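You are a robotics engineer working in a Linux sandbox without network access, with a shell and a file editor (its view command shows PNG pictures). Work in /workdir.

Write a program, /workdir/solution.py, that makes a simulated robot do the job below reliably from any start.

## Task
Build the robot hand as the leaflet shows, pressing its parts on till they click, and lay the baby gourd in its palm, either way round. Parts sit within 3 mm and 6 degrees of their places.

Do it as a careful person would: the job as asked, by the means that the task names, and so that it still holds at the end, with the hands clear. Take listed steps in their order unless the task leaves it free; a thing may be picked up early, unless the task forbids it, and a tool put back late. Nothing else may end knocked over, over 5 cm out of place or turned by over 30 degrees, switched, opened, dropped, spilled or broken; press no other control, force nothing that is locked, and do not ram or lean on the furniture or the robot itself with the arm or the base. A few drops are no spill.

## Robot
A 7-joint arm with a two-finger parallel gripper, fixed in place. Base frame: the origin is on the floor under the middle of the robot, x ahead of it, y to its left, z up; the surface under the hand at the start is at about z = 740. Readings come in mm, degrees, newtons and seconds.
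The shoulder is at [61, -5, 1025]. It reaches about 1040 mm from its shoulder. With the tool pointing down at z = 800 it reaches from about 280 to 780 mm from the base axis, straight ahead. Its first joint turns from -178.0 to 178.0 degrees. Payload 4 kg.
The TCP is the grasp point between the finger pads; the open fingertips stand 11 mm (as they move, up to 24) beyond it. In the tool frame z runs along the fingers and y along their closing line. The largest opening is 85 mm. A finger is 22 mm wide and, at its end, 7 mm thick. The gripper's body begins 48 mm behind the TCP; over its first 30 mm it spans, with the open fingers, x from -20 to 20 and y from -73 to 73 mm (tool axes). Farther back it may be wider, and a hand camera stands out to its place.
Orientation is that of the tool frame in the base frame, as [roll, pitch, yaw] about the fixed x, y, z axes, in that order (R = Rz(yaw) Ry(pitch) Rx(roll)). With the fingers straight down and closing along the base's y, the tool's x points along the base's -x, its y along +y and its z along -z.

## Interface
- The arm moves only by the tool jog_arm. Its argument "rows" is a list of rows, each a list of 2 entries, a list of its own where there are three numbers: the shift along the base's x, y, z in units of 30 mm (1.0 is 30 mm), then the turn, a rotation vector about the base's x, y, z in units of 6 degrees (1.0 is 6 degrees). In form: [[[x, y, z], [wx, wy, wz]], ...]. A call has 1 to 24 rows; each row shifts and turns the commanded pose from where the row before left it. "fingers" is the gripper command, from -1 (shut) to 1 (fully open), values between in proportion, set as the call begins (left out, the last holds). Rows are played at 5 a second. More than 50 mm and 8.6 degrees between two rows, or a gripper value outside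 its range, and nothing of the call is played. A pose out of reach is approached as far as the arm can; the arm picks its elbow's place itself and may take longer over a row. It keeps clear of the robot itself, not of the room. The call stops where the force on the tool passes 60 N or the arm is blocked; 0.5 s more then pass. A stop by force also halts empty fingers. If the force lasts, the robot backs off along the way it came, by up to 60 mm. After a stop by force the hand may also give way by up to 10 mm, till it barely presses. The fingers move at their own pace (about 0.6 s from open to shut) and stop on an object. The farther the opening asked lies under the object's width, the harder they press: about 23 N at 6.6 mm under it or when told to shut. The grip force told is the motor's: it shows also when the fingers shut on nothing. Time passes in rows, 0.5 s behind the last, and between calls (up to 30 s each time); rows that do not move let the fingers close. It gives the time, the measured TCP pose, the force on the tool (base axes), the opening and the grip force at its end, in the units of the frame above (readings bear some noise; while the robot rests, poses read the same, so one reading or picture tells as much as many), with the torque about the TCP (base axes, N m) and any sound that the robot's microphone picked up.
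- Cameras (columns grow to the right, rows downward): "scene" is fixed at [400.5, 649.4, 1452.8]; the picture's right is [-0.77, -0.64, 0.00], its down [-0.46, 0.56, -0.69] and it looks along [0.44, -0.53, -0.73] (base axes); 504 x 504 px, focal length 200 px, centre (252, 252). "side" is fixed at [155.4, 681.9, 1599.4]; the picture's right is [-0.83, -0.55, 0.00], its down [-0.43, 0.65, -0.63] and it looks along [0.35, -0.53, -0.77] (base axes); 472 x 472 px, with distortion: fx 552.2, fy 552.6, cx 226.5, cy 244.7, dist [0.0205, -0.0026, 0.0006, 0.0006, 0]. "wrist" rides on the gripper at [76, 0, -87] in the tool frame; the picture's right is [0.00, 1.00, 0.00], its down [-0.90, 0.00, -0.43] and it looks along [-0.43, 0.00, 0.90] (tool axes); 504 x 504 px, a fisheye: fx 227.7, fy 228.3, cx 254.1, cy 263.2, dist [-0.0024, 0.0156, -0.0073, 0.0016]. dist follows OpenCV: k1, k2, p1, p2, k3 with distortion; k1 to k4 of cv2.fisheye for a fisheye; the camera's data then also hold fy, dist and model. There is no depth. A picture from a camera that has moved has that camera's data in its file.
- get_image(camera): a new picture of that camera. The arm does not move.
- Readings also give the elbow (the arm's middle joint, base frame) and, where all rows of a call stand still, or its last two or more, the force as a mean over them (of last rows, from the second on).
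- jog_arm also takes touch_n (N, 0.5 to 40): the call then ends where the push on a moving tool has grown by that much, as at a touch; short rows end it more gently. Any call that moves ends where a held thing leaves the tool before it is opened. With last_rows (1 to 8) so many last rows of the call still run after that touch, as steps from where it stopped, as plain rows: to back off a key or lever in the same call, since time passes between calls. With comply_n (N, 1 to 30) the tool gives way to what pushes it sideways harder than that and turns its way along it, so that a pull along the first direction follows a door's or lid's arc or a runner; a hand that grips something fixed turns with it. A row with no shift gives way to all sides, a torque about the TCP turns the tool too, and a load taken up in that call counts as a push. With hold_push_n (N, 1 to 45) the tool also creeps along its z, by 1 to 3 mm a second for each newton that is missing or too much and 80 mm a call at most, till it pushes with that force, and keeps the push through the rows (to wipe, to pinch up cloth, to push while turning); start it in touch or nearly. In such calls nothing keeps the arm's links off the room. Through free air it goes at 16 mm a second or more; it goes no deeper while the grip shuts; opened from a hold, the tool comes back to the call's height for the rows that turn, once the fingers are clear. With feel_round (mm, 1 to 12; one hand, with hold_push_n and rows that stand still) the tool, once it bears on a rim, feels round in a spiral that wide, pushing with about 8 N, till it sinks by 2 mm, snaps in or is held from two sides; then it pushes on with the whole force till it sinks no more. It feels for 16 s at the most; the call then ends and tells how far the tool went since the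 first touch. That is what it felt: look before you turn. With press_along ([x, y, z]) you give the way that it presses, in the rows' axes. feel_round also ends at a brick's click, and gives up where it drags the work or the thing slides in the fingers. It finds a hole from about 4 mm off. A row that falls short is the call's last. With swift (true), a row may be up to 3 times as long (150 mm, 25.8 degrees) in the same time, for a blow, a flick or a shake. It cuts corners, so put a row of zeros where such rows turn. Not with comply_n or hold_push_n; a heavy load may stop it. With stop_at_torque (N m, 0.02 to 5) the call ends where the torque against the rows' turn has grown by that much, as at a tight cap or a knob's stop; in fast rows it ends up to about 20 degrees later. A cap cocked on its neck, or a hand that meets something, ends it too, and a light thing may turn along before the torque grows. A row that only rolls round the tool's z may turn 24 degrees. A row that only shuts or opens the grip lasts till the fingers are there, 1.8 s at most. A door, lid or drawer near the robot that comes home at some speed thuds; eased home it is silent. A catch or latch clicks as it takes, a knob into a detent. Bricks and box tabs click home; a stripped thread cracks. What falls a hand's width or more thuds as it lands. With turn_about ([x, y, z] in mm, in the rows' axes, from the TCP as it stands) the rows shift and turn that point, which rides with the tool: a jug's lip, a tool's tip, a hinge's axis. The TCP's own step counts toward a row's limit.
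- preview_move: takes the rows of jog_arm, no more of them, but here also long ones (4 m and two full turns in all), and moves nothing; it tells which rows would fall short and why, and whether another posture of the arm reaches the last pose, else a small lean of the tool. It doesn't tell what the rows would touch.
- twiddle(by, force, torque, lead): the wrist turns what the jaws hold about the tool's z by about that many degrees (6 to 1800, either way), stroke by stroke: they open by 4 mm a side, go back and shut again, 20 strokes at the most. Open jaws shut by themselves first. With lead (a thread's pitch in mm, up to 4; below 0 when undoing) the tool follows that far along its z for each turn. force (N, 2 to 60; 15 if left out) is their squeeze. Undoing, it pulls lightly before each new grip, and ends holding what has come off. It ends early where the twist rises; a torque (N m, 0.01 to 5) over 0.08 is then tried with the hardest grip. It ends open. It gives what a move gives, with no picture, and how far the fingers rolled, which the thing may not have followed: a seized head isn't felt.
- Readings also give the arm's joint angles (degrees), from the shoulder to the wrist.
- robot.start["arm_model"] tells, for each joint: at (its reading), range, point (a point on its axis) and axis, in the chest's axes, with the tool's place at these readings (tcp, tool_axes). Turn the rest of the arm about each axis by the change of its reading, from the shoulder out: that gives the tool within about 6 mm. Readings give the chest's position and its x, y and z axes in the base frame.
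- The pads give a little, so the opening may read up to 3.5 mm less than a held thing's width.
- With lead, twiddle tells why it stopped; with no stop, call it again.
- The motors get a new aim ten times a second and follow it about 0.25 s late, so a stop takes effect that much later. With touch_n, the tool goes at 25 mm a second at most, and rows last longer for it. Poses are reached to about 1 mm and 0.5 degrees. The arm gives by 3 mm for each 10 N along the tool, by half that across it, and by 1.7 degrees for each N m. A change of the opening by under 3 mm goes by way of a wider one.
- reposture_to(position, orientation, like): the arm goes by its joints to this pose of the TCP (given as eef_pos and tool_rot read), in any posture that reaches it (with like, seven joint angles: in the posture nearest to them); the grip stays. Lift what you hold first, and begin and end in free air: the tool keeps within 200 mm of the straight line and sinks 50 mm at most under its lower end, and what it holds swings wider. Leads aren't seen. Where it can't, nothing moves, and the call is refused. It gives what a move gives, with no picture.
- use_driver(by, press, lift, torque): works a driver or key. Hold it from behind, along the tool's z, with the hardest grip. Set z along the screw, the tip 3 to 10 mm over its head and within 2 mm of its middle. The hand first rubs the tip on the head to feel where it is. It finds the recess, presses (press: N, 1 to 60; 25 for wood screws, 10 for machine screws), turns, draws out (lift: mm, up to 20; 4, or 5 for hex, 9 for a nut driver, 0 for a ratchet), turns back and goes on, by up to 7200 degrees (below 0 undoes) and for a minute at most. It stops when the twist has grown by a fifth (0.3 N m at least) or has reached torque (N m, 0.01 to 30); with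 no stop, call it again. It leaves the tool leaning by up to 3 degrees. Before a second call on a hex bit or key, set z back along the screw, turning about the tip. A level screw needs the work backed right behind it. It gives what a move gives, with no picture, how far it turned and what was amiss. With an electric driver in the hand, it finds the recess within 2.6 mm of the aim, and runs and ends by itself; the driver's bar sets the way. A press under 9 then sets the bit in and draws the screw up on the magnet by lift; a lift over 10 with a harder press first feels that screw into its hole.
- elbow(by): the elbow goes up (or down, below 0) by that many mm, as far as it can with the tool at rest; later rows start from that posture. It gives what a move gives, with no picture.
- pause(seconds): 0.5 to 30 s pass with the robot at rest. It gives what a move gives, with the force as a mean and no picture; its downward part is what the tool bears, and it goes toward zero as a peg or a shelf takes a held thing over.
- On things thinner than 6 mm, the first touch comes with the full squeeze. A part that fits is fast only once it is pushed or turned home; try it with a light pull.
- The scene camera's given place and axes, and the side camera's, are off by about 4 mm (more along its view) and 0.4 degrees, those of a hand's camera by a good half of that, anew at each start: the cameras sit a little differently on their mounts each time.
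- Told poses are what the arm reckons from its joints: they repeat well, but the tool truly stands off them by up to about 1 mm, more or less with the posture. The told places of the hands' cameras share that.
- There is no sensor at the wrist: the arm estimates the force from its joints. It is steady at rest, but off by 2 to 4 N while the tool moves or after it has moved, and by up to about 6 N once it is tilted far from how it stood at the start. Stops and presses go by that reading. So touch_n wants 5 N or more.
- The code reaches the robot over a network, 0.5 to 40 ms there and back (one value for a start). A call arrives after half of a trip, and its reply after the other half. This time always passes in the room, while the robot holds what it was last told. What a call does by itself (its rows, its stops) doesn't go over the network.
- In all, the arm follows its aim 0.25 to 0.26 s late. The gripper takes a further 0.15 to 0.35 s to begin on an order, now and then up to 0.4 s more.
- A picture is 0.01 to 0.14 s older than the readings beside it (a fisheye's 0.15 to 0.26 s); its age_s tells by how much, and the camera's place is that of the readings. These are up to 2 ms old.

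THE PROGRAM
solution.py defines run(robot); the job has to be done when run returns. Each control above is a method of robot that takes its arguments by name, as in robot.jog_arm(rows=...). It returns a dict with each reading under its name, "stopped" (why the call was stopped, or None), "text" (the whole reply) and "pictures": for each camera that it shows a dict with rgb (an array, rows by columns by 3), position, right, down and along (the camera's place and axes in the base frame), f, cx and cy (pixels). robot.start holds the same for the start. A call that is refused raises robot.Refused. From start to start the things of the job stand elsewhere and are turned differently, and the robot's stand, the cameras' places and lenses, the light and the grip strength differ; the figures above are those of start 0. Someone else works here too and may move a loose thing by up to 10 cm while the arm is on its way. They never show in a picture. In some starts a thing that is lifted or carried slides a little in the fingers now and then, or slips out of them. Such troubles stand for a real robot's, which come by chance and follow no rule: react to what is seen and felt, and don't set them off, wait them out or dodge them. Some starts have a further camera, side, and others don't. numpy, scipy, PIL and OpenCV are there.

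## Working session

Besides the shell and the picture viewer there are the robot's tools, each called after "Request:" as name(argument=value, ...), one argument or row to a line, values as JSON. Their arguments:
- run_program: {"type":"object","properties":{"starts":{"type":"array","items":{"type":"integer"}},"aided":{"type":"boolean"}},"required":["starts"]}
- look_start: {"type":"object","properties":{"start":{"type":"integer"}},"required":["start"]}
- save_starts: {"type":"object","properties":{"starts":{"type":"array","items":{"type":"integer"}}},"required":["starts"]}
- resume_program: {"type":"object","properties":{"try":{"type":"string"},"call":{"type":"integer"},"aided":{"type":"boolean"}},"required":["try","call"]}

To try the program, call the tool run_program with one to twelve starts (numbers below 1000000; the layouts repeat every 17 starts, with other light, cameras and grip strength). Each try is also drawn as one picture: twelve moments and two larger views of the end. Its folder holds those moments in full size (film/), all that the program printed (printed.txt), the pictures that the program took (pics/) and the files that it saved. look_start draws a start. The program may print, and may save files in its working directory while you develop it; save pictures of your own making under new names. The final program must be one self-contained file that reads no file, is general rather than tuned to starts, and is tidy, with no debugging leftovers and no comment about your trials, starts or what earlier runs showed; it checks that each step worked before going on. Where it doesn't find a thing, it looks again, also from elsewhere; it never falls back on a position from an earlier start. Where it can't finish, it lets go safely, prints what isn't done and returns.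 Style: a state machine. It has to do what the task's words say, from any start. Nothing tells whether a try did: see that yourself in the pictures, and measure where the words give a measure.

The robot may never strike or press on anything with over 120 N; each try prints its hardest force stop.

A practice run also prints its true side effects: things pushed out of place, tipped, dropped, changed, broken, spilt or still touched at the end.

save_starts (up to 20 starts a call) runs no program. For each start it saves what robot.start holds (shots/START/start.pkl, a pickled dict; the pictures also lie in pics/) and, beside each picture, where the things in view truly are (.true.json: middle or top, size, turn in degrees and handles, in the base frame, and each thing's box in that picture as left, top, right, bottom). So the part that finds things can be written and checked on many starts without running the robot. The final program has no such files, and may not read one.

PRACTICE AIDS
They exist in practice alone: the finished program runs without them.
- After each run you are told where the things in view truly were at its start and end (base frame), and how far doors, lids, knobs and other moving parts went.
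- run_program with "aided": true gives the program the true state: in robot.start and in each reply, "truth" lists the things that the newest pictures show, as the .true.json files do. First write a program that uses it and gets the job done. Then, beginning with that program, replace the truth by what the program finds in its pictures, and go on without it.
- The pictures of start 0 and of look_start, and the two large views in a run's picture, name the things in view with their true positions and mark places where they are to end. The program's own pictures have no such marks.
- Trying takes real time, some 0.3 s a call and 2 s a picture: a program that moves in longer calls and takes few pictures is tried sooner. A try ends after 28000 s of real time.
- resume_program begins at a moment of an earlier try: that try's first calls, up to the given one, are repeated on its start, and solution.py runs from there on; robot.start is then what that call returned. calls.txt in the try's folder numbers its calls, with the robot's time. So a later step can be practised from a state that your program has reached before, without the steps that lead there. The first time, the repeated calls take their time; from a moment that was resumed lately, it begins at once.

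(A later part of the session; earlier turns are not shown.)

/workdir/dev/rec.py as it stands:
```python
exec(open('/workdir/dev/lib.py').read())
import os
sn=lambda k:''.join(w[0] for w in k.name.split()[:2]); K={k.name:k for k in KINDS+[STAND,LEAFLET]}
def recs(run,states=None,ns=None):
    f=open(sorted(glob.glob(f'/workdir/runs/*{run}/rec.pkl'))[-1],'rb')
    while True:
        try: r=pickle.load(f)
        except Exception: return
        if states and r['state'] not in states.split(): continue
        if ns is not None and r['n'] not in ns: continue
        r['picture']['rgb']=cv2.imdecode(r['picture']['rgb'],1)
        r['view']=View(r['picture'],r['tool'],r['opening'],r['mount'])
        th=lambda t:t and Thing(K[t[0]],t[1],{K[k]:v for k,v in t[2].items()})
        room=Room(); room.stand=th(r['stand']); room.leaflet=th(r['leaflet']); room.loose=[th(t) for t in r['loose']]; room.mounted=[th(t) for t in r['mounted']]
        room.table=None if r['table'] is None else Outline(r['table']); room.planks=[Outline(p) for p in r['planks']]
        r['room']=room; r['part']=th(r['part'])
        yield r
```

View /tmp/o.png

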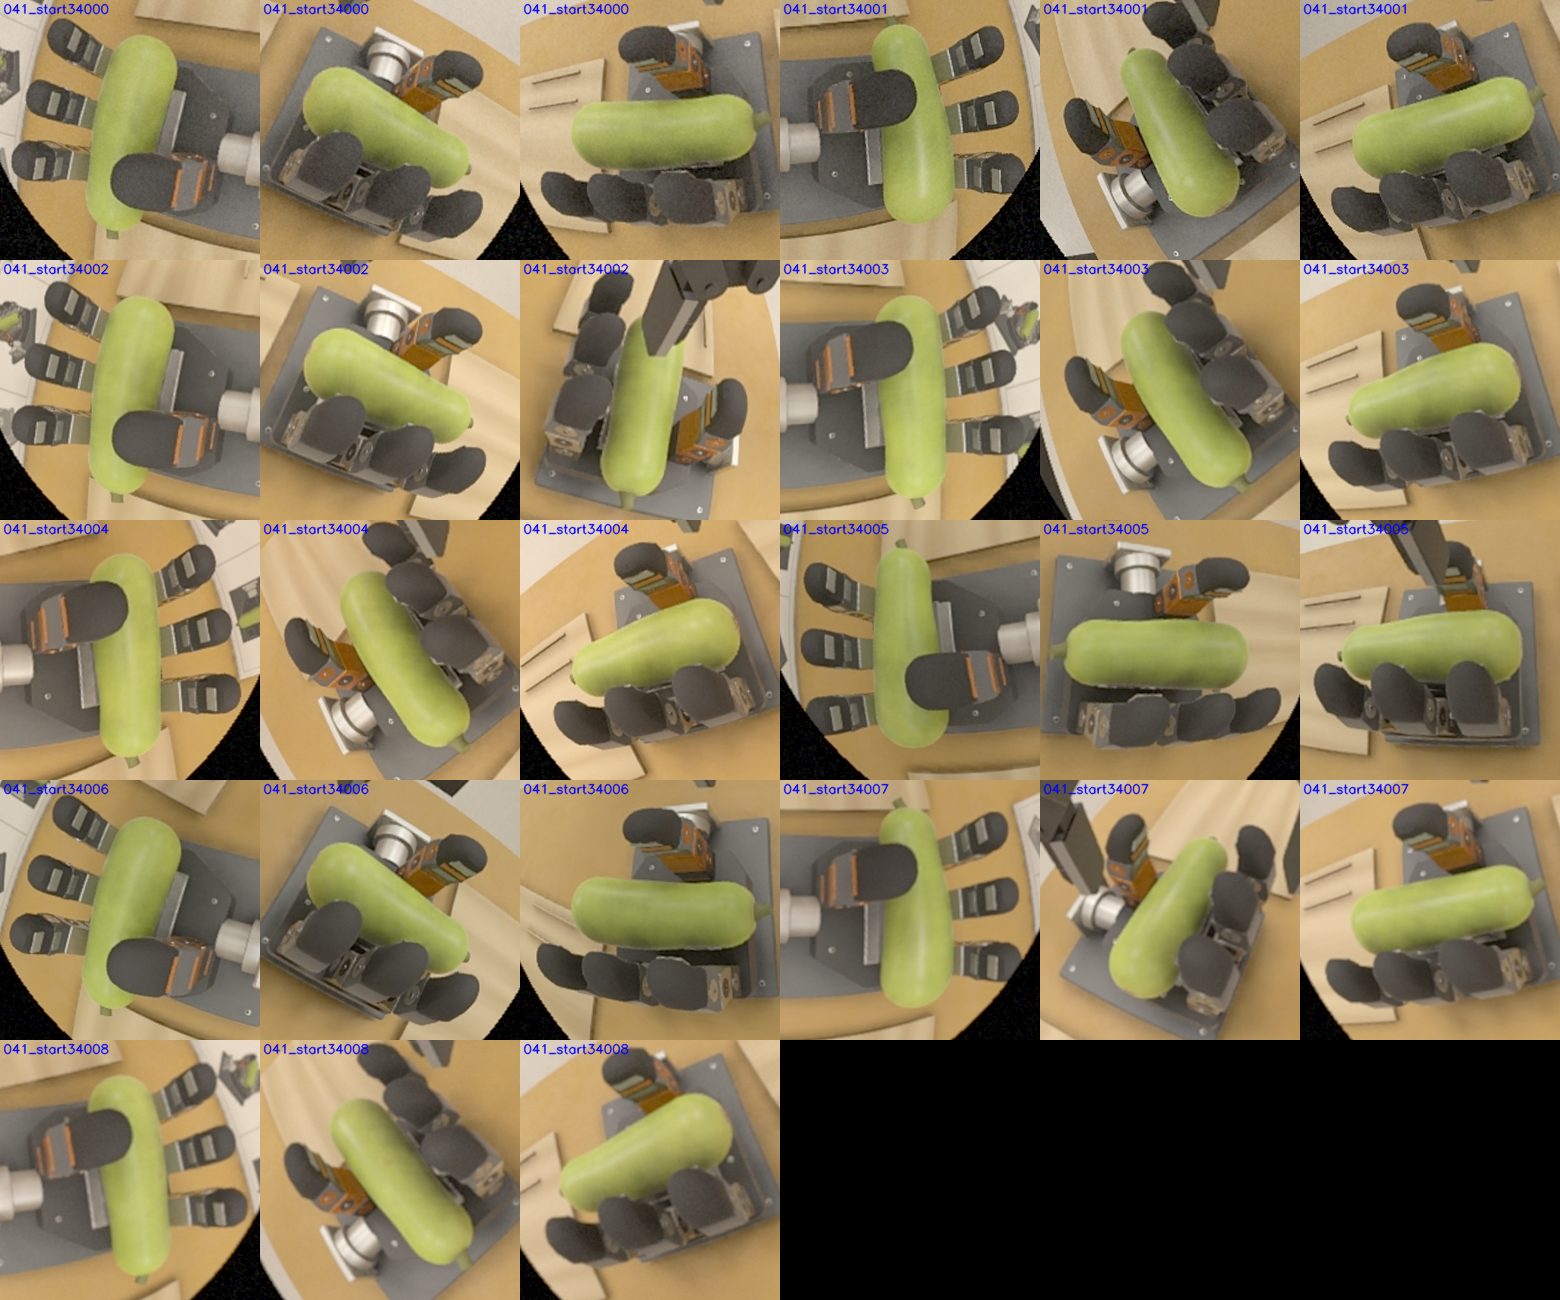

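Request:
run_program(
  starts=[34009,34010,34011,34012,34013,34014,34015,34016],
)

```text
start 34009: the program ran to its end; ended at 1152 s after 650 calls; force stops 0; side effects: none; picture: runs/042_start34009/film.png
truly, at the start (base frame, mm): robot hand stand middle [664.0, -47.0, 772.0], turned 1.0 degrees; palm pad middle [495.0, -454.0, 757.0], turned -1.0 degrees; baby gourd middle [548.0, -266.0, 772.0], turned -90.0 degrees; driver board middle [469.0, -103.0, 748.0], turned -116.0 degrees; palm cover middle [458.0, -248.0, 749.0], turned -44.0 degrees; finger motor middle [819.0, 240.0, 756.0], turned -82.0 degrees; finger lower link middle [615.0, 289.0, 765.0], turned -148.0 degrees; finger upper link middle [580.0, 184.0, 764.0], turned 116.0 degrees; finger tip middle [803.0, 96.0, 756.0], turned -163.0 degrees; finger motor middle [429.0, 246.0, 752.0], turned -22.0 degrees; finger lower link middle [461.0, -20.0, 756.0], turned -173.0 degrees; finger upper link middle [468.0, 177.0, 764.0], turned -121.0 degrees; finger tip middle [457.0, 32.0, 756.0], turned -49.0 degrees; finger motor middle [632.0, 128.0, 765.0], turned -178.0 degrees; finger lower link middle [512.0, 335.0, 765.0], turned 41.0 degrees; finger upper link middle [750.0, 201.0, 755.0], turned 98.0 degrees
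truly, at the end (base frame, mm): robot hand stand middle [664.0, -46.0, 772.0], turned 1.0 degrees; palm pad middle [664.0, -25.0, 807.0], turned 1.0 degrees; baby gourd middle [653.0, -25.0, 834.0], turned -180.0 degrees; driver board middle [664.0, -24.0, 779.0], turned -179.0 degrees; palm cover middle [664.0, -24.0, 797.0], turned 1.0 degrees; finger motor middle [663.0, 23.0, 808.0], turned -179.0 degrees; finger lower link middle [663.0, 25.0, 833.0], turned 1.0 degrees; finger upper link middle [619.0, 24.0, 857.0], turned 1.0 degrees; finger tip middle [663.0, 20.0, 881.0], turned 1.0 degrees; finger motor middle [707.0, 24.0, 808.0], turned -179.0 degrees; finger lower link middle [619.0, 25.0, 833.0], turned 1.0 degrees; finger upper link middle [707.0, 26.0, 857.0], turned 1.0 degrees; finger tip middle [619.0, 20.0, 881.0], turned 1.0 degrees; finger motor middle [619.0, 23.0, 808.0], turned 1.0 degrees; finger lower link middle [707.0, 26.0, 833.0], turned 2.0 degrees; finger upper link middle [663.0, 25.0, 857.0], turned 1.0 degrees
The hand is built and holds the gourd.

start 34010: the program ran to its end; ended at 1260 s after 729 calls; force stops 0; side effects: none; picture: runs/042_start34010/film.png
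truly, at the start (base frame, mm): robot hand stand middle [562.0, -54.0, 772.0], turned -88.0 degrees; palm pad middle [602.0, -219.0, 760.0], turned 168.0 degrees; baby gourd middle [395.0, -191.0, 763.0], turned 102.0 degrees; driver board middle [693.0, -464.0, 753.0], turned 96.0 degrees; palm cover middle [415.0, -481.0, 749.0], turned -69.0 degrees; finger motor middle [752.0, 312.0, 756.0], turned -89.0 degrees; finger lower link middle [608.0, 417.0, 756.0], turned -65.0 degrees; finger upper link middle [709.0, 264.0, 751.0], turned -74.0 degrees; finger tip middle [430.0, 137.0, 756.0], turned -132.0 degrees; finger motor middle [511.0, 312.0, 765.0], turned -94.0 degrees; finger lower link middle [418.0, 220.0, 756.0], turned -74.0 degrees; finger upper link middle [416.0, 327.0, 755.0], turned 130.0 degrees; finger tip middle [735.0, 232.0, 756.0], turned 4.0 degrees; finger motor middle [517.0, 73.0, 765.0], turned 158.0 degrees; finger lower link middle [414.0, -50.0, 756.0], turned 77.0 degrees; finger upper link middle [667.0, 108.0, 764.0], turned -34.0 degrees
truly, at the end (base frame, mm): robot hand stand middle [563.0, -54.0, 772.0], turned -88.0 degrees; palm pad middle [584.0, -53.0, 807.0], turned -88.0 degrees; baby gourd middle [585.0, -64.0, 835.0], turned -89.0 degrees; driver board middle [584.0, -53.0, 779.0], turned 92.0 degrees; palm cover middle [584.0, -53.0, 797.0], turned 92.0 degrees; finger motor middle [632.0, -52.0, 808.0], turned -88.0 degrees; finger lower link middle [636.0, -96.0, 833.0], turned -89.0 degrees; finger upper link middle [635.0, -96.0, 857.0], turned -88.0 degrees; finger tip middle [629.0, -52.0, 881.0], turned -89.0 degrees; finger motor middle [634.0, -96.0, 808.0], turned -88.0 degrees; finger lower link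 middle [634.0, -52.0, 833.0], turned -88.0 degrees; finger upper link middle [634.0, -52.0, 857.0], turned -89.0 degrees; finger tip middle [631.0, -96.0, 881.0], turned -88.0 degrees; finger motor middle [631.0, -8.0, 808.0], turned 92.0 degrees; finger lower link middle [633.0, -8.0, 833.0], turned -88.0 degrees; finger upper link middle [633.0, -8.0, 857.0], turned -88.0 degrees
The hand is built and holds the gourd.

start 34011: the program ran to its end; ended at 1121 s after 618 calls; force stops 0; side effects: none; picture: runs/042_start34011/film.png
truly, at the start (base frame, mm): robot hand stand middle [519.0, -66.0, 772.0], turned -89.0 degrees; palm pad middle [570.0, -473.0, 760.0], turned 2.0 degrees; baby gourd middle [683.0, -119.0, 763.0], turned -67.0 degrees; driver board middle [367.0, -418.0, 748.0], turned 170.0 degrees; palm cover middle [348.0, -254.0, 749.0], turned -100.0 degrees; finger motor middle [686.0, 116.0, 756.0], turned -170.0 degrees; finger lower link middle [496.0, 295.0, 765.0], turned -96.0 degrees; finger upper link middle [557.0, 31.0, 752.0], turned 105.0 degrees; finger tip middle [680.0, 228.0, 756.0], turned 175.0 degrees; finger motor middle [551.0, 406.0, 752.0], turned -102.0 degrees; finger lower link middle [363.0, 101.0, 756.0], turned 131.0 degrees; finger upper link middle [548.0, 460.0, 755.0], turned -56.0 degrees; finger tip middle [361.0, 202.0, 756.0], turned 114.0 degrees; finger motor middle [356.0, 322.0, 756.0], turned 175.0 degrees; finger lower link middle [422.0, 371.0, 765.0], turned 121.0 degrees; finger upper link middle [545.0, 152.0, 764.0], turned 38.0 degrees
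truly, at the end (base frame, mm): robot hand stand middle [519.0, -66.0, 772.0], turned -89.0 degrees; palm pad middle [541.0, -65.0, 807.0], turned -89.0 degrees; baby gourd middle [542.0, -76.0, 835.0], turned -90.0 degrees; driver board middle [541.0, -66.0, 779.0], turned -89.0 degrees; palm cover middle [541.0, -66.0, 797.0], turned 91.0 degrees; finger motor middle [588.0, -21.0, 808.0], turned 91.0 degrees; finger lower link middle [591.0, -65.0, 833.0], turned -89.0 degrees; finger upper link middle [591.0, -109.0, 857.0], turned -90.0 degrees; finger tip middle [585.0, -21.0, 881.0], turned -89.0 degrees; finger motor middle [589.0, -109.0, 808.0], turned -89.0 degrees; finger lower link middle [590.0, -21.0, 833.0], turned -89.0 degrees; finger upper link middle [590.0, -65.0, 857.0], turned -89.0 degrees; finger tip middle [586.0, -109.0, 881.0], turned -89.0 degrees; finger motor middle [589.0, -65.0, 808.0], turned 91.0 degrees; finger lower link middle [591.0, -109.0, 833.0], turned -89.0 degrees; finger upper link middle [590.0, -21.0, 857.0], turned -90.0 degrees
The hand is built and holds the gourd.

start 34012: the program ran to its end; ended at 810 s after 513 calls; force stops 0; side effects: none; picture: runs/042_start34012/film.png
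truly, at the start (base frame, mm): robot hand stand middle [307.0, 380.0, 772.0], turned -51.0 degrees; palm pad middle [457.0, 322.0, 760.0], turned 175.0 degrees; baby gourd middle [409.0, 118.0, 763.0], turned -40.0 degrees; driver board middle [523.0, 445.0, 748.0], turned 43.0 degrees; palm cover middle [688.0, 52.0, 749.0], turned -27.0 degrees; finger motor middle [-61.0, 557.0, 756.0], turned 11.0 degrees; finger lower link middle [120.0, 541.0, 765.0], turned 123.0 degrees; finger upper link middle [12.0, 478.0, 755.0], turned -16.0 degrees; finger tip middle [12.0, 587.0, 765.0], turned -173.0 degrees; finger motor middle [347.0, 525.0, 756.0], turned 18.0 degrees; finger lower link middle [301.0, 677.0, 756.0], turned 156.0 degrees; finger upper link middle [265.0, 798.0, 755.0], turned -91.0 degrees; finger tip middle [146.0, 651.0, 765.0], turned 143.0 degrees; finger motor middle [-18.0, 678.0, 760.0], turned -168.0 degrees; finger lower link middle [193.0, 481.0, 765.0], turned -60.0 degrees; finger upper link middle [111.0, 394.0, 755.0], turned 54.0 degrees
truly, at the end (base frame, mm): robot hand stand middle [307.0, 380.0, 772.0], turned -51.0 degrees; palm pad middle [324.0, 394.0, 807.0], turned -50.0 degrees; baby gourd middle [409.0, 118.0, 763.0], turned -40.0 degrees; driver board middle [324.0, 394.0, 779.0], turned -51.0 degrees; palm cover middle [324.0, 394.0, 797.0], turned 129.0 degrees; finger motor middle [361.0, 424.0, 808.0], turned -51.0 degrees; finger lower link middle [120.0, 541.0, 765.0], turned 123.0 degrees; finger upper link middle [12.0, 478.0, 755.0], turned -16.0 degrees; finger tip middle [12.0, 587.0, 765.0], turned -173.0 degrees; finger motor middle [334.0, 458.0, 808.0], turned -51.0 degrees; finger lower link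 middle [301.0, 677.0, 756.0], turned 156.0 degrees; finger upper link middle [265.0, 798.0, 755.0], turned -91.0 degrees; finger tip middle [146.0, 651.0, 765.0], turned 143.0 degrees; finger motor middle [389.0, 390.0, 808.0], turned 129.0 degrees; finger lower link middle [193.0, 481.0, 765.0], turned -60.0 degrees; finger upper link middle [111.0, 394.0, 755.0], turned 54.0 degrees
Setback: stopped in row 9: the held thing left the tool; the commanded pose is now the measured one
Stopped: inspecting the thumb lower link took too many tries. Not done: thumb lower link, finger lower link, finger lower link, finger lower link, thumb upper link, finger upper link, finger upper link, finger upper link, thumb tip, finger tip, finger tip, finger tip, baby gourd.

start 34013: the program ran to its end; ended at 1261 s after 734 calls; force stops 0; side effects: none; picture: runs/042_start34013/film.png
truly, at the start (base frame, mm): robot hand stand middle [322.0, -378.0, 772.0], turned -130.0 degrees; palm pad middle [-39.0, -562.0, 751.0], turned -158.0 degrees; baby gourd middle [378.0, -626.0, 763.0], turned -136.0 degrees; driver board middle [0.0, -688.0, 754.0], turned 25.0 degrees; palm cover middle [186.0, -621.0, 758.0], turned 49.0 degrees; finger motor middle [614.0, -310.0, 752.0], turned -162.0 degrees; finger lower link middle [419.0, -183.0, 765.0], turned -134.0 degrees; finger upper link middle [494.0, -28.0, 755.0], turned 104.0 degrees; finger tip middle [548.0, -227.0, 765.0], turned -65.0 degrees; finger motor middle [179.0, -298.0, 756.0], turned -38.0 degrees; finger lower link middle [628.0, -2.0, 756.0], turned 83.0 degrees; finger upper link middle [691.0, -136.0, 759.0], turned -99.0 degrees; finger tip middle [454.0, -234.0, 765.0],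 turned -123.0 degrees; finger motor middle [685.0, -62.0, 756.0], turned 3.0 degrees; finger lower link middle [296.0, -219.0, 756.0], turned -85.0 degrees; finger upper link middle [523.0, -94.0, 764.0], turned 119.0 degrees
truly, at the end (base frame, mm): robot hand stand middle [322.0, -378.0, 772.0], turned -130.0 degrees; palm pad middle [339.0, -393.0, 807.0], turned 50.0 degrees; baby gourd middle [333.0, -402.0, 835.0], turned -130.0 degrees; driver board middle [339.0, -393.0, 779.0], turned 50.0 degrees; palm cover middle [339.0, -393.0, 797.0], turned -130.0 degrees; finger motor middle [347.0, -457.0, 808.0], turned 50.0 degrees; finger lower link middle [377.0, -425.0, 833.0], turned -130.0 degrees; finger upper link middle [377.0, -425.0, 857.0], turned -131.0 degrees; finger tip middle [373.0, -422.0, 881.0], turned -130.0 degrees; finger motor middle [404.0, -390.0, 808.0], turned 50.0 degrees; finger lower link middle [349.0, -459.0, 833.0], turned -131.0 degrees; finger upper link middle [348.0, -458.0, 857.0], turned -130.0 degrees; finger tip middle [401.0, -388.0, 881.0], turned -131.0 degrees; finger motor middle [375.0, -424.0, 808.0], turned -130.0 degrees; finger lower link middle [405.0, -391.0, 833.0], turned -131.0 degrees; finger upper link middle [405.0, -391.0, 857.0], turned -130.0 degrees
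Setback: the thumb lower link slipped out
The hand is built and holds the gourd.

start 34014: the program ran to its end; ended at 1030 s after 592 calls; force stops 0; side effects: none; picture: runs/042_start34014/film.png
truly, at the start (base frame, mm): robot hand stand middle [509.0, -94.0, 772.0], turned -86.0 degrees; palm pad middle [628.0, -539.0, 758.0], turned -82.0 degrees; baby gourd middle [367.0, -205.0, 763.0], turned -93.0 degrees; driver board middle [671.0, -10.0, 748.0], turned 94.0 degrees; palm cover middle [662.0, -272.0, 753.0], turned -40.0 degrees; finger motor middle [335.0, 345.0, 756.0], turned -15.0 degrees; finger lower link middle [339.0, -4.0, 756.0], turned 143.0 degrees; finger upper link middle [371.0, 272.0, 755.0], turned -73.0 degrees; finger tip middle [695.0, 69.0, 756.0], turned -72.0 degrees; finger motor middle [683.0, -130.0, 756.0], turned 87.0 degrees; finger lower link middle [336.0, 223.0, 756.0], turned -86.0 degrees; finger upper link middle [421.0, 199.0, 764.0], turned 17.0 degrees; finger tip middle [550.0, 181.0, 765.0], turned -141.0 degrees; finger motor middle [368.0, 124.0, 756.0], turned -12.0 degrees; finger lower link middle [360.0, 54.0, 756.0], turned 74.0 degrees; finger upper link middle [723.0, 159.0, 755.0], turned -164.0 degrees
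truly, at the end (base frame, mm): robot hand stand middle [509.0, -94.0, 772.0], turned -86.0 degrees; palm pad middle [531.0, -93.0, 807.0], turned -86.0 degrees; baby gourd middle [530.0, -81.0, 835.0], turned 94.0 degrees; driver board middle [531.0, -93.0, 779.0], turned 94.0 degrees; palm cover middle [531.0, -93.0, 797.0], turned 94.0 degrees; finger motor middle [583.0, -133.0, 808.0], turned -86.0 degrees; finger lower link middle [578.0, -45.0, 833.0], turned -85.0 degrees; finger upper link middle [584.0, -133.0, 857.0], turned -86.0 degrees; finger tip middle [573.0, -45.0, 881.0], turned -86.0 degrees; finger motor middle [576.0, -45.0, 808.0], turned 95.0 degrees; finger lower link middle [585.0, -133.0, 833.0], turned -86.0 degrees; finger upper link middle [581.0, -89.0, 857.0], turned -86.0 degrees; finger tip middle [576.0, -89.0, 881.0], turned -85.0 degrees; finger motor middle [579.0, -89.0, 808.0], turned -86.0 degrees; finger lower link middle [581.0, -89.0, 833.0], turned -86.0 degrees; finger upper link middle [577.0, -45.0, 857.0], turned -86.0 degrees
Setback: stopped in row 7: the held thing left the tool; the commanded pose is now the measured one
The hand is built and holds the gourd.

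start 34015: the program ran to its end; ended at 1081 s after 617 calls; force stops 0; side effects: none; picture: runs/042_start34015/film.png
truly, at the start (base frame, mm): robot hand stand middle [568.0, -100.0, 772.0], turned -90.0 degrees; palm pad middle [433.0, -475.0, 757.0], turned -117.0 degrees; baby gourd middle [388.0, -328.0, 763.0], turned -132.0 degrees; driver board middle [719.0, -133.0, 748.0], turned 78.0 degrees; palm cover middle [628.0, -273.0, 758.0], turned -84.0 degrees; finger motor middle [657.0, 35.0, 765.0], turned -42.0 degrees; finger lower link middle [642.0, 303.0, 765.0], turned -118.0 degrees; finger upper link middle [661.0, 393.0, 755.0], turned -153.0 degrees; finger tip middle [494.0, 356.0, 756.0], turned -26.0 degrees; finger motor middle [417.0, 182.0, 756.0], turned 57.0 degrees; finger lower link middle [402.0, -155.0, 756.0], turned -150.0 degrees; finger upper link middle [414.0, -54.0, 755.0], turned -154.0 degrees; finger tip middle [705.0, -31.0, 756.0], turned -61.0 degrees; finger motor middle [499.0, 92.0, 765.0], turned -159.0 degrees; finger lower link middle [735.0, 100.0, 756.0], turned 110.0 degrees; finger upper link middle [415.0, 94.0, 755.0], turned 44.0 degrees
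truly, at the end (base frame, mm): robot hand stand middle [568.0, -100.0, 772.0], turned -90.0 degrees; palm pad middle [590.0, -100.0, 807.0], turned 90.0 degrees; baby gourd middle [592.0, -111.0, 835.0], turned -90.0 degrees; driver board middle [590.0, -100.0, 779.0], turned 90.0 degrees; palm cover middle [590.0, -100.0, 797.0], turned 90.0 degrees; finger motor middle [638.0, -56.0, 808.0], turned -90.0 degrees; finger lower link middle [640.0, -144.0, 833.0], turned -90.0 degrees; finger upper link middle [639.0, -144.0, 857.0], turned -90.0 degrees; finger tip middle [635.0, -144.0, 881.0], turned -90.0 degrees; finger motor middle [638.0, -144.0, 808.0], turned 90.0 degrees; finger lower link middle [640.0, -100.0, 833.0], turned -90.0 degrees; finger upper link middle [639.0, -56.0, 857.0], turned -90.0 degrees; finger tip middle [635.0, -56.0, 881.0], turned -90.0 degrees; finger motor middle [638.0, -100.0, 808.0], turned 90.0 degrees; finger lower link middle [640.0, -56.0, 833.0], turned -91.0 degrees; finger upper link middle [639.0, -100.0, 857.0], turned -90.0 degrees
The hand is built and holds the gourd.

start 34016: the program ran to its end; ended at 1147 s after 657 calls; force stops 0; side effects: none; picture: runs/042_start34016/film.png
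truly, at the start (base frame, mm): robot hand stand middle [515.0, 239.0, 772.0], turned -93.0 degrees; palm pad middle [359.0, -104.0, 751.0], turned 119.0 degrees; baby gourd middle [448.0, 34.0, 772.0], turned -90.0 degrees; driver board middle [409.0, -230.0, 748.0], turned -76.0 degrees; palm cover middle [740.0, -93.0, 749.0], turned -130.0 degrees; finger motor middle [454.0, 493.0, 765.0], turned 83.0 degrees; finger lower link middle [494.0, 536.0, 765.0], turned -67.0 degrees; finger upper link middle [688.0, 505.0, 755.0], turned -4.0 degrees; finger tip middle [372.0, 665.0, 756.0], turned -147.0 degrees; finger motor middle [486.0, 342.0, 752.0], turned 89.0 degrees; finger lower link middle [358.0, 360.0, 756.0], turned -23.0 degrees; finger upper link middle [352.0, 566.0, 755.0], turned 101.0 degrees; finger tip middle [358.0, 492.0, 756.0], turned 154.0 degrees; finger motor middle [369.0, 257.0, 756.0], turned -171.0 degrees; finger lower link middle [569.0, 530.0, 765.0], turned -140.0 degrees; finger upper link middle [677.0, 659.0, 755.0], turned 50.0 degrees
truly, at the end (base frame, mm): robot hand stand middle [515.0, 239.0, 772.0], turned -93.0 degrees; palm pad middle [538.0, 238.0, 807.0], turned -92.0 degrees; baby gourd middle [538.0, 249.0, 834.0], turned 87.0 degrees; driver board middle [537.0, 238.0, 779.0], turned -92.0 degrees; palm cover middle [537.0, 238.0, 797.0], turned -93.0 degrees; finger motor middle [585.0, 236.0, 808.0], turned 87.0 degrees; finger lower link middle [585.0, 192.0, 833.0], turned -92.0 degrees; finger upper link middle [589.0, 280.0, 857.0], turned -92.0 degrees; finger tip middle [580.0, 192.0, 881.0], turned -93.0 degrees; finger motor middle [583.0, 192.0, 808.0], turned -93.0 degrees; finger lower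 link middle [589.0, 280.0, 833.0], turned -92.0 degrees; finger upper link middle [587.0, 236.0, 857.0], turned -92.0 degrees; finger tip middle [582.0, 236.0, 881.0], turned -93.0 degrees; finger motor middle [587.0, 280.0, 808.0], turned 87.0 degrees; finger lower link middle [587.0, 236.0, 833.0], turned -92.0 degrees; finger upper link middle [585.0, 192.0, 857.0], turned -92.0 degrees
Setback: stopped in row 9: the held thing left the tool; the commanded pose is now the measured one
The hand is built and holds the gourd.
```

```bash
cd /workdir && export OMP_NUM_THREADS=1 OPENBLAS_NUM_THREADS=1 && cmp solution.py dev/final_041.py && python3 dev/endcheck.py 042_start34009:664,-46.5,1 042_start34010:562.5,-54,-88.3 042_start34011:519,-66,-89.3 042_start34013:322,-378,-130.2 042_start34014:509,-94.3,-86 042_start34015:568,-100,-90 042_start34016:515,239,-92.6; ls runs/042_start34012; cat runs/042_start34012/printed.txt; ls runs/042_start34012/pics | wc -l
```

```text
042_start34009 tm 1.3/1/0.46 tl 1.0/0/0.57 tu 1.1/0/0.46 tt 1.7/1/0.58 ft 1.7/1/0.47 ft 2.3/2/0.49 ft 2.4/1/0.55
042_start34010 tm 1.7/1/0.39 tl 0.2/1/0.49 tu 1.6/0/0.54 tt 1.6/1/0.67 ft 1.0/0/0.60 ft 1.6/1/0.67 ft 1.6/1/0.64
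042_start34011 tm 1.0/0/0.37 tl 1.9/1/0.44 tu 1.3/2/0.36 tt 2.0/1/0.42 ft 1.2/1/0.42 ft 1.6/2/0.46 ft 1.6/2/0.56
042_start34013 tm 0.4/0/0.51 tl 0.2/0/0.49 tu 0.2/2/0.43 tt 1.5/2/0.58 ft 0.8/1/0.62 ft 0.9/1/0.59 ft 1.0/0/0.53
042_start34014 tm 0.9/0/0.56 tl 0.7/0/0.59 tu 0.7/1/0.43 tt 1.7/1/0.52 ft 1.2/0/0.54 ft 1.2/1/0.51 ft 1.6/3/0.41
042_start34015 tm 1.8/1/0.52 tl 1.2/1/0.59 tu 1.9/0/0.49 tt 2.0/1/0.66 ft 1.4/2/0.69 ft 2.0/1/0.68 ft 1.9/1/0.69
042_start34016 tm 0.7/1/0.36 tl 1.5/1/0.51 tu 1.7/0/0.41 tt 2.7/2/0.46 ft 2.8/6/0.42 ft 2.7/4/0.38 ft 3.0/4/0.37
calls.txt
film
film.png
pics
printed.txt
solution.py
Setback: stopped in row 9: the held thing left the tool; the commanded pose is now the measured one
Stopped: inspecting the thumb lower link took too many tries. Not done: thumb lower link, finger lower link, finger lower link, finger lower link, thumb upper link, finger upper link, finger upper link, finger upper link, thumb tip, finger tip, finger tip, finger tip, baby gourd.
344
```

View /tmp/o.png

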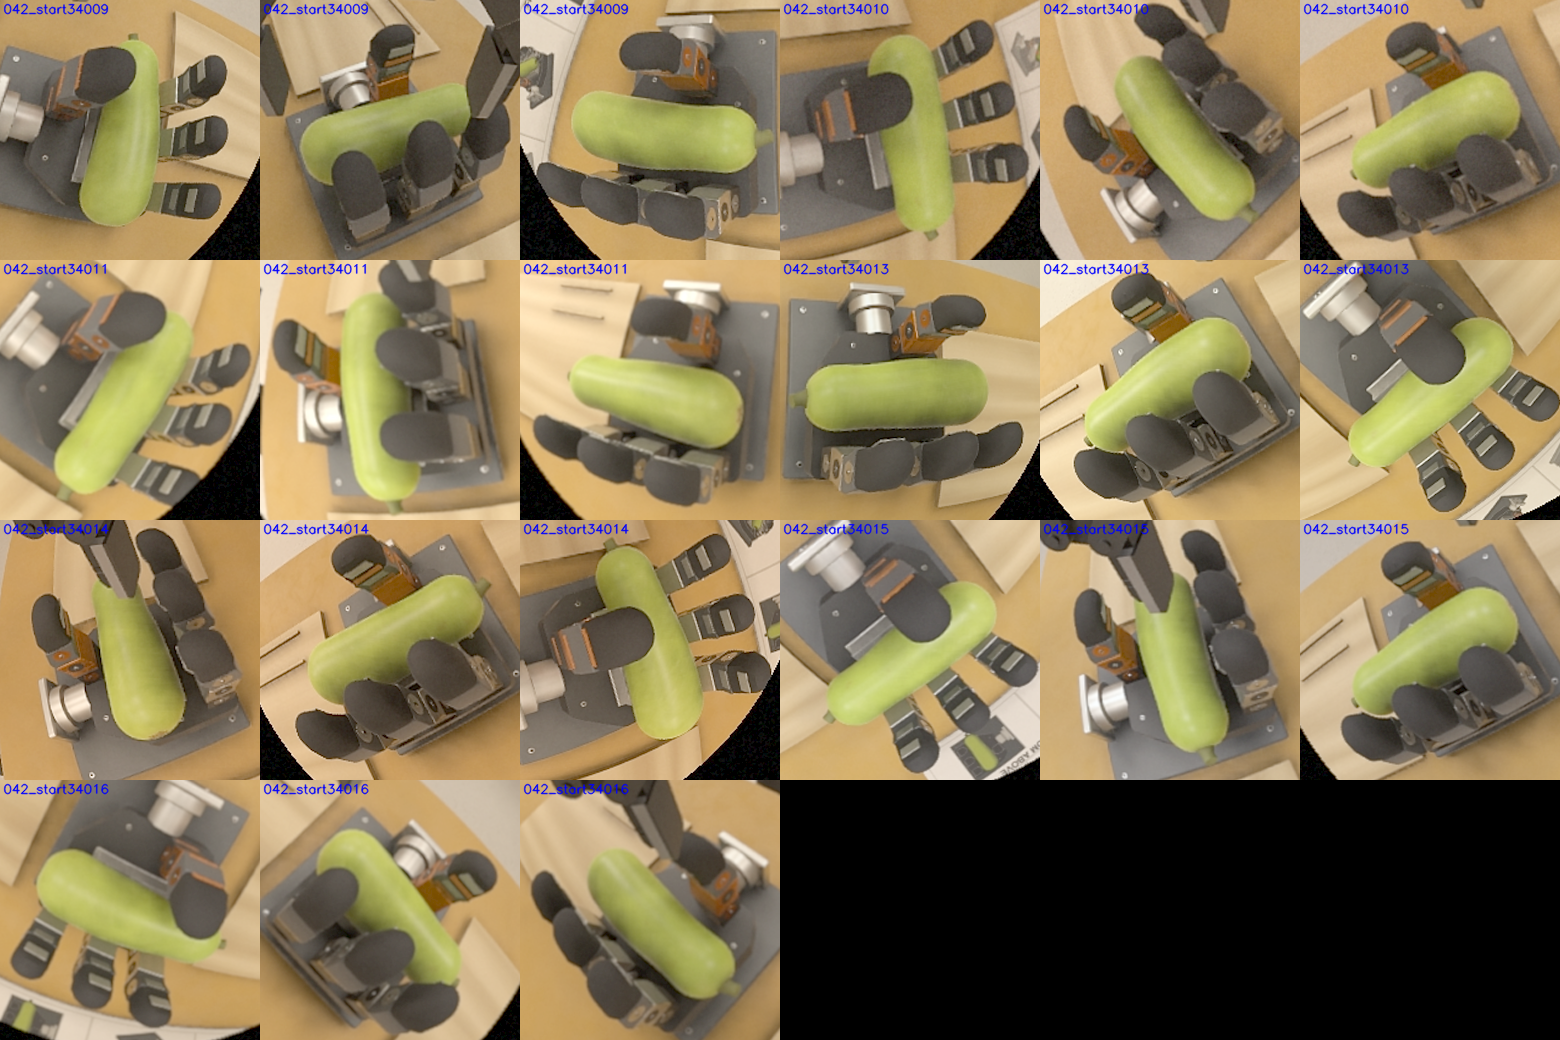

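```bash
cd /workdir && cat dev/endcheck.py; ls runs/042_start34016; tail -5 runs/042_start34016/calls.txt; grep -n "left the tool" runs/042_start34012/calls.txt | head; wc -l runs/042_start34012/calls.txt
```

```text
exec(open('/workdir/dev/rec.py').read())
# args: run:x,y,yaw ...
ims=[]
for a in sys.argv[1:]:
    run,p=a.split(':'); x,y,yaw=map(float,p.split(','))
    stand=shift(x,y,TABLE_Z)@yawed(yaw)
    things=[Thing(s.kind,stand@s.seat,step=s) for s in STEPS]
    fs=sorted(glob.glob(f'/workdir/runs/{run}/pics/*_wrist.json'),key=lambda f:int(os.path.basename(f).split('_')[0]))[-3:]
    views=[]
    for f in fs:
        d=json.load(open(f)); d['rgb']=cv2.imread(f[:-4]+'png')[...,::-1].copy()
        cam=frame(d['down'],d['along'],d['position']); v=View(d,cam@inverse(CAMERA_MOUNT),85,CAMERA_MOUNT)
        fit=fit_edges([v],STAND.shape,stand,(5,4,3,2,1.5,1,1,.8),blockers=things)
        v.pose=stand@inverse(fit)@v.pose; views.append(v)
        ims.append(overlay(v,apply(stand,(0,20,95)),100,[],n=260,text=run,gamma=.55))
    out=[]
    for t in things:
        if t.kind in THUMB or t.kind is FINGER[3]:
            bl=[o for o in things if o is not t]+[Thing(STAND,stand)]
            f=fit_edges(views,t.kind.shape,t.pose,(2.5,2,1.5,1,.8),ALL_STEPS[:,[0,1,2,5]],bl)
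            out.append('%s %.1f/%.0f/%.2f'%(sn(t.kind),*gap(f,t.pose),edge_share(views,t.kind.shape,f,bl)))
    print(run,' '.join(out))
cv2.imwrite('/tmp/o.png',grid(ims,6))
calls.txt
film
film.png
pics
printed.txt
solution.py
653 1143.5 s jog_arm
654 1143.5 s get_image
655 1145.7 s jog_arm
656 1145.7 s get_image
657 1147.1 s jog_arm
513 runs/042_start34012/calls.txt
```

View /workdir/runs/042_start34012/film.png

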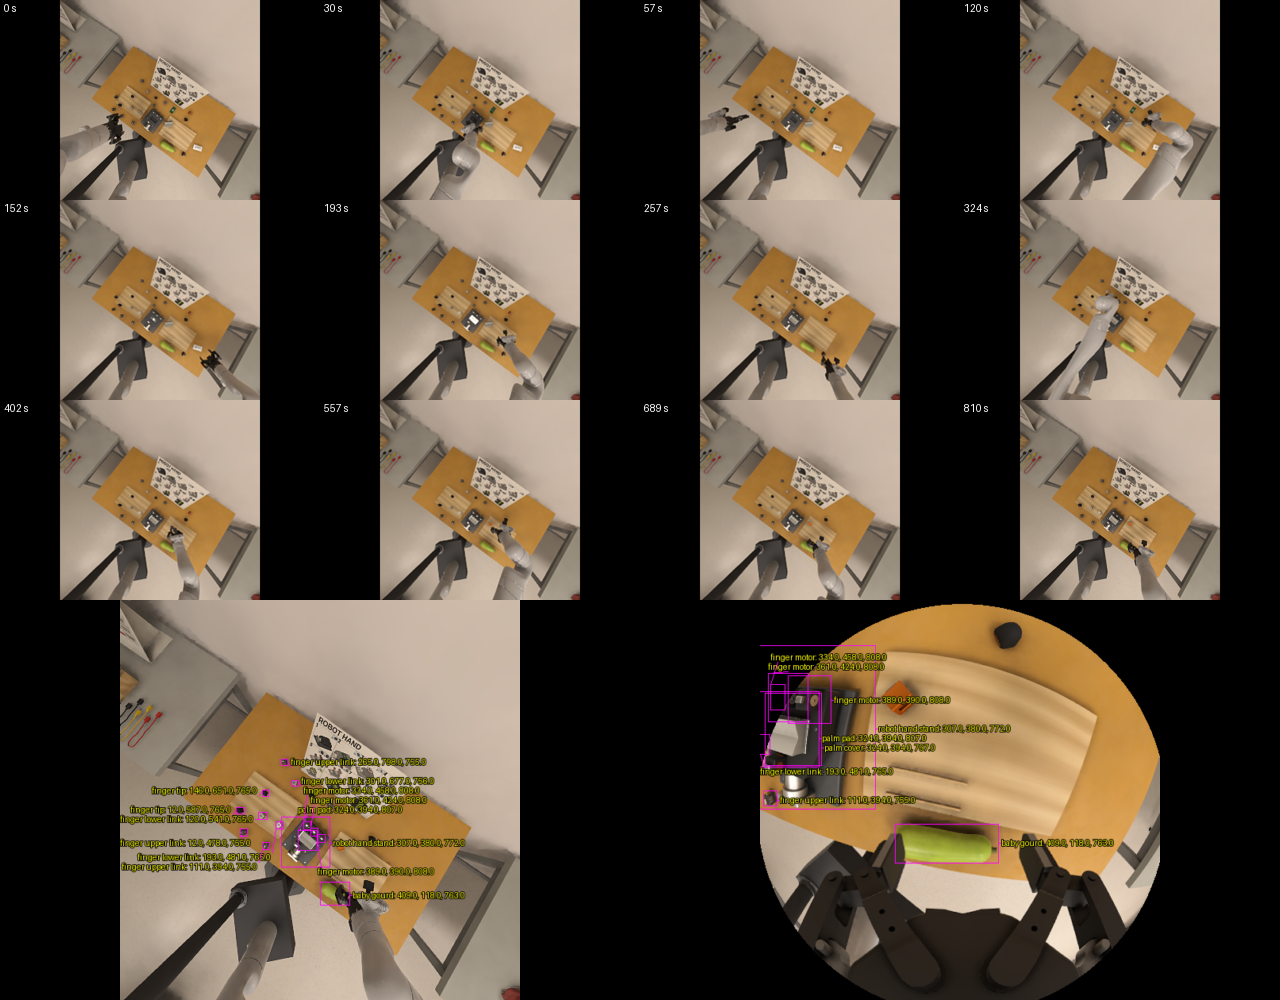

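```bash
cd /workdir && cat dev/t22.py; cat dev/rec.py | head -60; sed -n 1,200p src/65_fallen.py
```

```text
exec(open('/workdir/dev/rec.py').read())
r=next(r for r in recs('039_start1715','present') if r['part'].kind is COVER)
room,mount=r['room'],r['mount']; room.tumbled.add(COVER)
told=inverse(r['tool'])@frame(r['picture']['down'],r['picture']['along'],r['picture']['position'])
fs=sorted(glob.glob('/workdir/runs/038_start1715/pics/*_wrist.json'),key=lambda f:int(os.path.basename(f).split('_')[0]))
def V(i):
    d=json.load(open(fs[i])); d['rgb']=cv2.imread(fs[i][:-4]+'png')[...,::-1].copy()
    return View(d,frame(d['down'],d['along'],d['position'])@inverse(told),85,mount)
ims=[]; loose=list(room.loose)
for ids in ([57,58,59],[61,62,63],[65,66,67],[68,69,70],[71,72,73],[83,84,85],[95,96,97]):
    vs=[V(i) for i in ids]; room.loose=list(loose); place=np.array([640,-190,765.])
    f=find_fallen(vs,COVER,room)
    pl=None
    if f:
        room.loose.append(f); pl=plan_fetching(room,f,[h for _,h,_ in mountings(room,COVER,room.stand.pose@STEPS[1].seat)]); room.loose=list(loose)
    found=update_room(vs,Grid(place,190,4.0),room)
    g=min(found,key=lambda t:np.linalg.norm(t.centre-place),default=None)
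    pg=g and plan_fetching(room,g,[])
    print(ids,'fallen',f and (round(f.merits[COVER],2),f.centre.round(),round(tilt_of(f.pose)),pl and (pl.grasp.hold.grip.width,round(pl.grasp.cost,1))),'| usual',[(sn(t.kind),t.centre.round(),round(tilt_of(t.pose))) for t in found],bool(pg))
    for v in vs[:2]: ims.append(overlay(v,place,70,[(t.kind.shape,t.pose) for t in (f,g) if t],n=250,gamma=1.0,text=str(ids)))
cv2.imwrite('/tmp/o.png',grid(ims,6))
exec(open('/workdir/dev/lib.py').read())
import os
sn=lambda k:''.join(w[0] for w in k.name.split()[:2]); K={k.name:k for k in KINDS+[STAND,LEAFLET]}
def recs(run,states=None,ns=None):
    f=open(sorted(glob.glob(f'/workdir/runs/*{run}/rec.pkl'))[-1],'rb')
    while True:
        try: r=pickle.load(f)
        except Exception: return
        if states and r['state'] not in states.split(): continue
        if ns is not None and r['n'] not in ns: continue
        r['picture']['rgb']=cv2.imdecode(r['picture']['rgb'],1)
        r['view']=View(r['picture'],r['tool'],r['opening'],r['mount'])
        th=lambda t:t and Thing(K[t[0]],t[1],{K[k]:v for k,v in t[2].items()})
        room=Room(); room.stand=th(r['stand']); room.leaflet=th(r['leaflet']); room.loose=[th(t) for t in r['loose']]; room.mounted=[th(t) for t in r['mounted']]
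        room.table=None if r['table'] is None else Outline(r['table']); room.planks=[Outline(p) for p in r['planks']]
        r['room']=room; r['part']=th(r['part'])
        yield r
# ---------------------------------------------------------------------------
# Finding a part that has fallen onto the stand, where its colours don't stand out
# ---------------------------------------------------------------------------

EDGE_WAYS = 6


def without_known_edges(view, things):
    masked = copy.copy(view)
    masked.usable = view.usable.copy()
    for thing in things:
        shape = thing.kind.shape
        seen = shape.visible_edges(apply(inverse(thing.pose), view.eye))
        others = [other for other in things if other is not thing]
        seen = seen[~hidden_by(others, apply(thing.pose, shape.edge_points[seen]) + UP, view.eye)]
        ends = shape.edge_points[seen, None] + shape.edge_spans[seen, None] * [[-0.5], [0.5]]
        cv2.polylines(masked.usable, list(view.project(apply(thing.pose, ends)).round().astype(np.int32)), False, 0, 3)
    return masked


def edge_layers(view):
    """How clear an edge each pixel has, for each of the ways in which an edge may run."""
    right, down = (cv2.Sobel(view.tones, -1, *order, ksize=1) for order in ((1, 0), (0, 1)))
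    angles = np.arange(EDGE_WAYS) * np.pi / EDGE_WAYS
    slopes = np.array([np.linalg.norm(down * np.cos(angle) - right * np.sin(angle), axis=2) for angle in angles])
    steepest = slopes.max(0) + 1e-3
    crests = steepest > 0.8 * cv2.dilate(steepest, None)
    return np.float32(clarity_of(steepest, view.tones.mean(2)) * crests * (view.usable > 0) * (slopes / steepest) ** 4)


def edgy_places(views, layers, shape, room, count=6):
    """The places on and round the stand at which the views show the most edges."""
    ticks = np.mgrid[-108:109:4, -116:117:4, 8:110:4].reshape(3, -1).T
    places = apply(room.stand.pose, ticks)
    space = np.min([places[:, 2] - TABLE_Z] + [thing.kind.shape.outside(apply(inverse(thing.pose), places))
                                               for thing in room.things], 0)
    places = places[abs(space - shape.half_size.min() - 2) < 5]
    votes = seen = 0
    for view, layer in zip(views, layers):
        width = 0.5 * shape.radius * view.focal[0] / np.linalg.norm(room.stand.centre - view.eye)
        shown = view.shows(places) & ~hidden_by(room.things, places, view.eye)
        votes = votes + shown * np.sqrt(lookup(cv2.GaussianBlur(layer.max(0) ** 2, None, width), view.project(places)))
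        seen = seen + shown
    return spread_out(places[np.argsort(-votes / (seen + 1))], 0.7 * shape.radius, count)


def poses_on_edges(views, layers, shape, place, room, count=5):
    """The poses near a place, turned any way, whose edges fall best on those of the views."""
    turns = Rotation.random(3000, 0).as_matrix()
    steps = 0.18 * shape.radius * np.mgrid[-1.5:2, -1.5:2, -1:2].reshape(3, -1).T
    some = slice(None, None, len(shape.edge_points) // 120 + 1)
    scores = np.zeros((len(turns), len(steps)))
    for view, layer in zip(views, layers):
        if hidden_by(room.things, place[None], view.eye)[0]:
            continue
        sights = (view.eye - place) @ turns
        left, right = sights @ shape.edge_left[some].T > 0, sights @ shape.edge_right[some].T > 0
        turn_ids, edge_ids = np.nonzero(np.where(shape.edge_sharp[some], left | right, left ^ right))
        to_pixels = ((view.project(place + np.eye(3)) - view.project(place)).T @ turns)[turn_ids]
        points, spans = (np.einsum("nij,nj->ni", to_pixels, vectors[some][edge_ids])
                         for vectors in (shape.edge_points - shape.centre, shape.edge_spans))
        ways = np.rint(np.arctan2(spans[:, 1], spans[:, 0]) * EDGE_WAYS / np.pi).astype(int) % EDGE_WAYS
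        strides, lengths = (1, layer.shape[2]), np.linalg.norm(spans, axis=1)
        index = ways * layer[0].size + np.rint(points).astype(int) @ strides
        for k, offset in enumerate(np.rint(view.project(place + steps)).astype(int) @ strides):
            gains = lengths * (layer.take(index + offset, mode="clip") - 0.15)
            scores[:, k] += np.bincount(turn_ids, gains, len(turns))
    poses = []
    for i in np.argsort(-scores.max(1))[:count]:
        poses.append(frame(turns[i, :, 1], turns[i, :, 2], place + steps[scores[i].argmax()]) @ shift(-shape.centre))
    return poses


def find_fallen(views, kind, room):
    """A part of this kind that lies on or against the stand, if the views show one."""
    shape, blockers = kind.shape, [room.stand, *room.mounted]
    masked = [without_known_edges(view, room.things) for view in views]
    layers = [edge_layers(view) for view in masked]
    widened = [ndimage.gaussian_filter(ndimage.maximum_filter(layer, (1, size, size)), (0, size / 3, size / 3))
               for layer in layers for size in [2 * round(shape.radius / 14) + 1]]
    fits = []
    for place in edgy_places(views, layers, shape, room):
        for pose in poses_on_edges(views, widened, shape, place, room):
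            pose = fit_edges(masked, shape, pose, np.geomspace(shape.radius / 7, shape.fuzz, 7), blockers=blockers)
            borne, whole = edge_support(masked, shape, pose, blockers)
            if room.clearance(apply(pose, shape.skin)) > -3:
                fits.append((borne / (whole + shape.radius / 2), pose))
    share, pose = max(fits, key=lambda fit: fit[0], default=(0, None))
    return Thing(kind, pose, {kind: share}) if share > 0.3 else None
```

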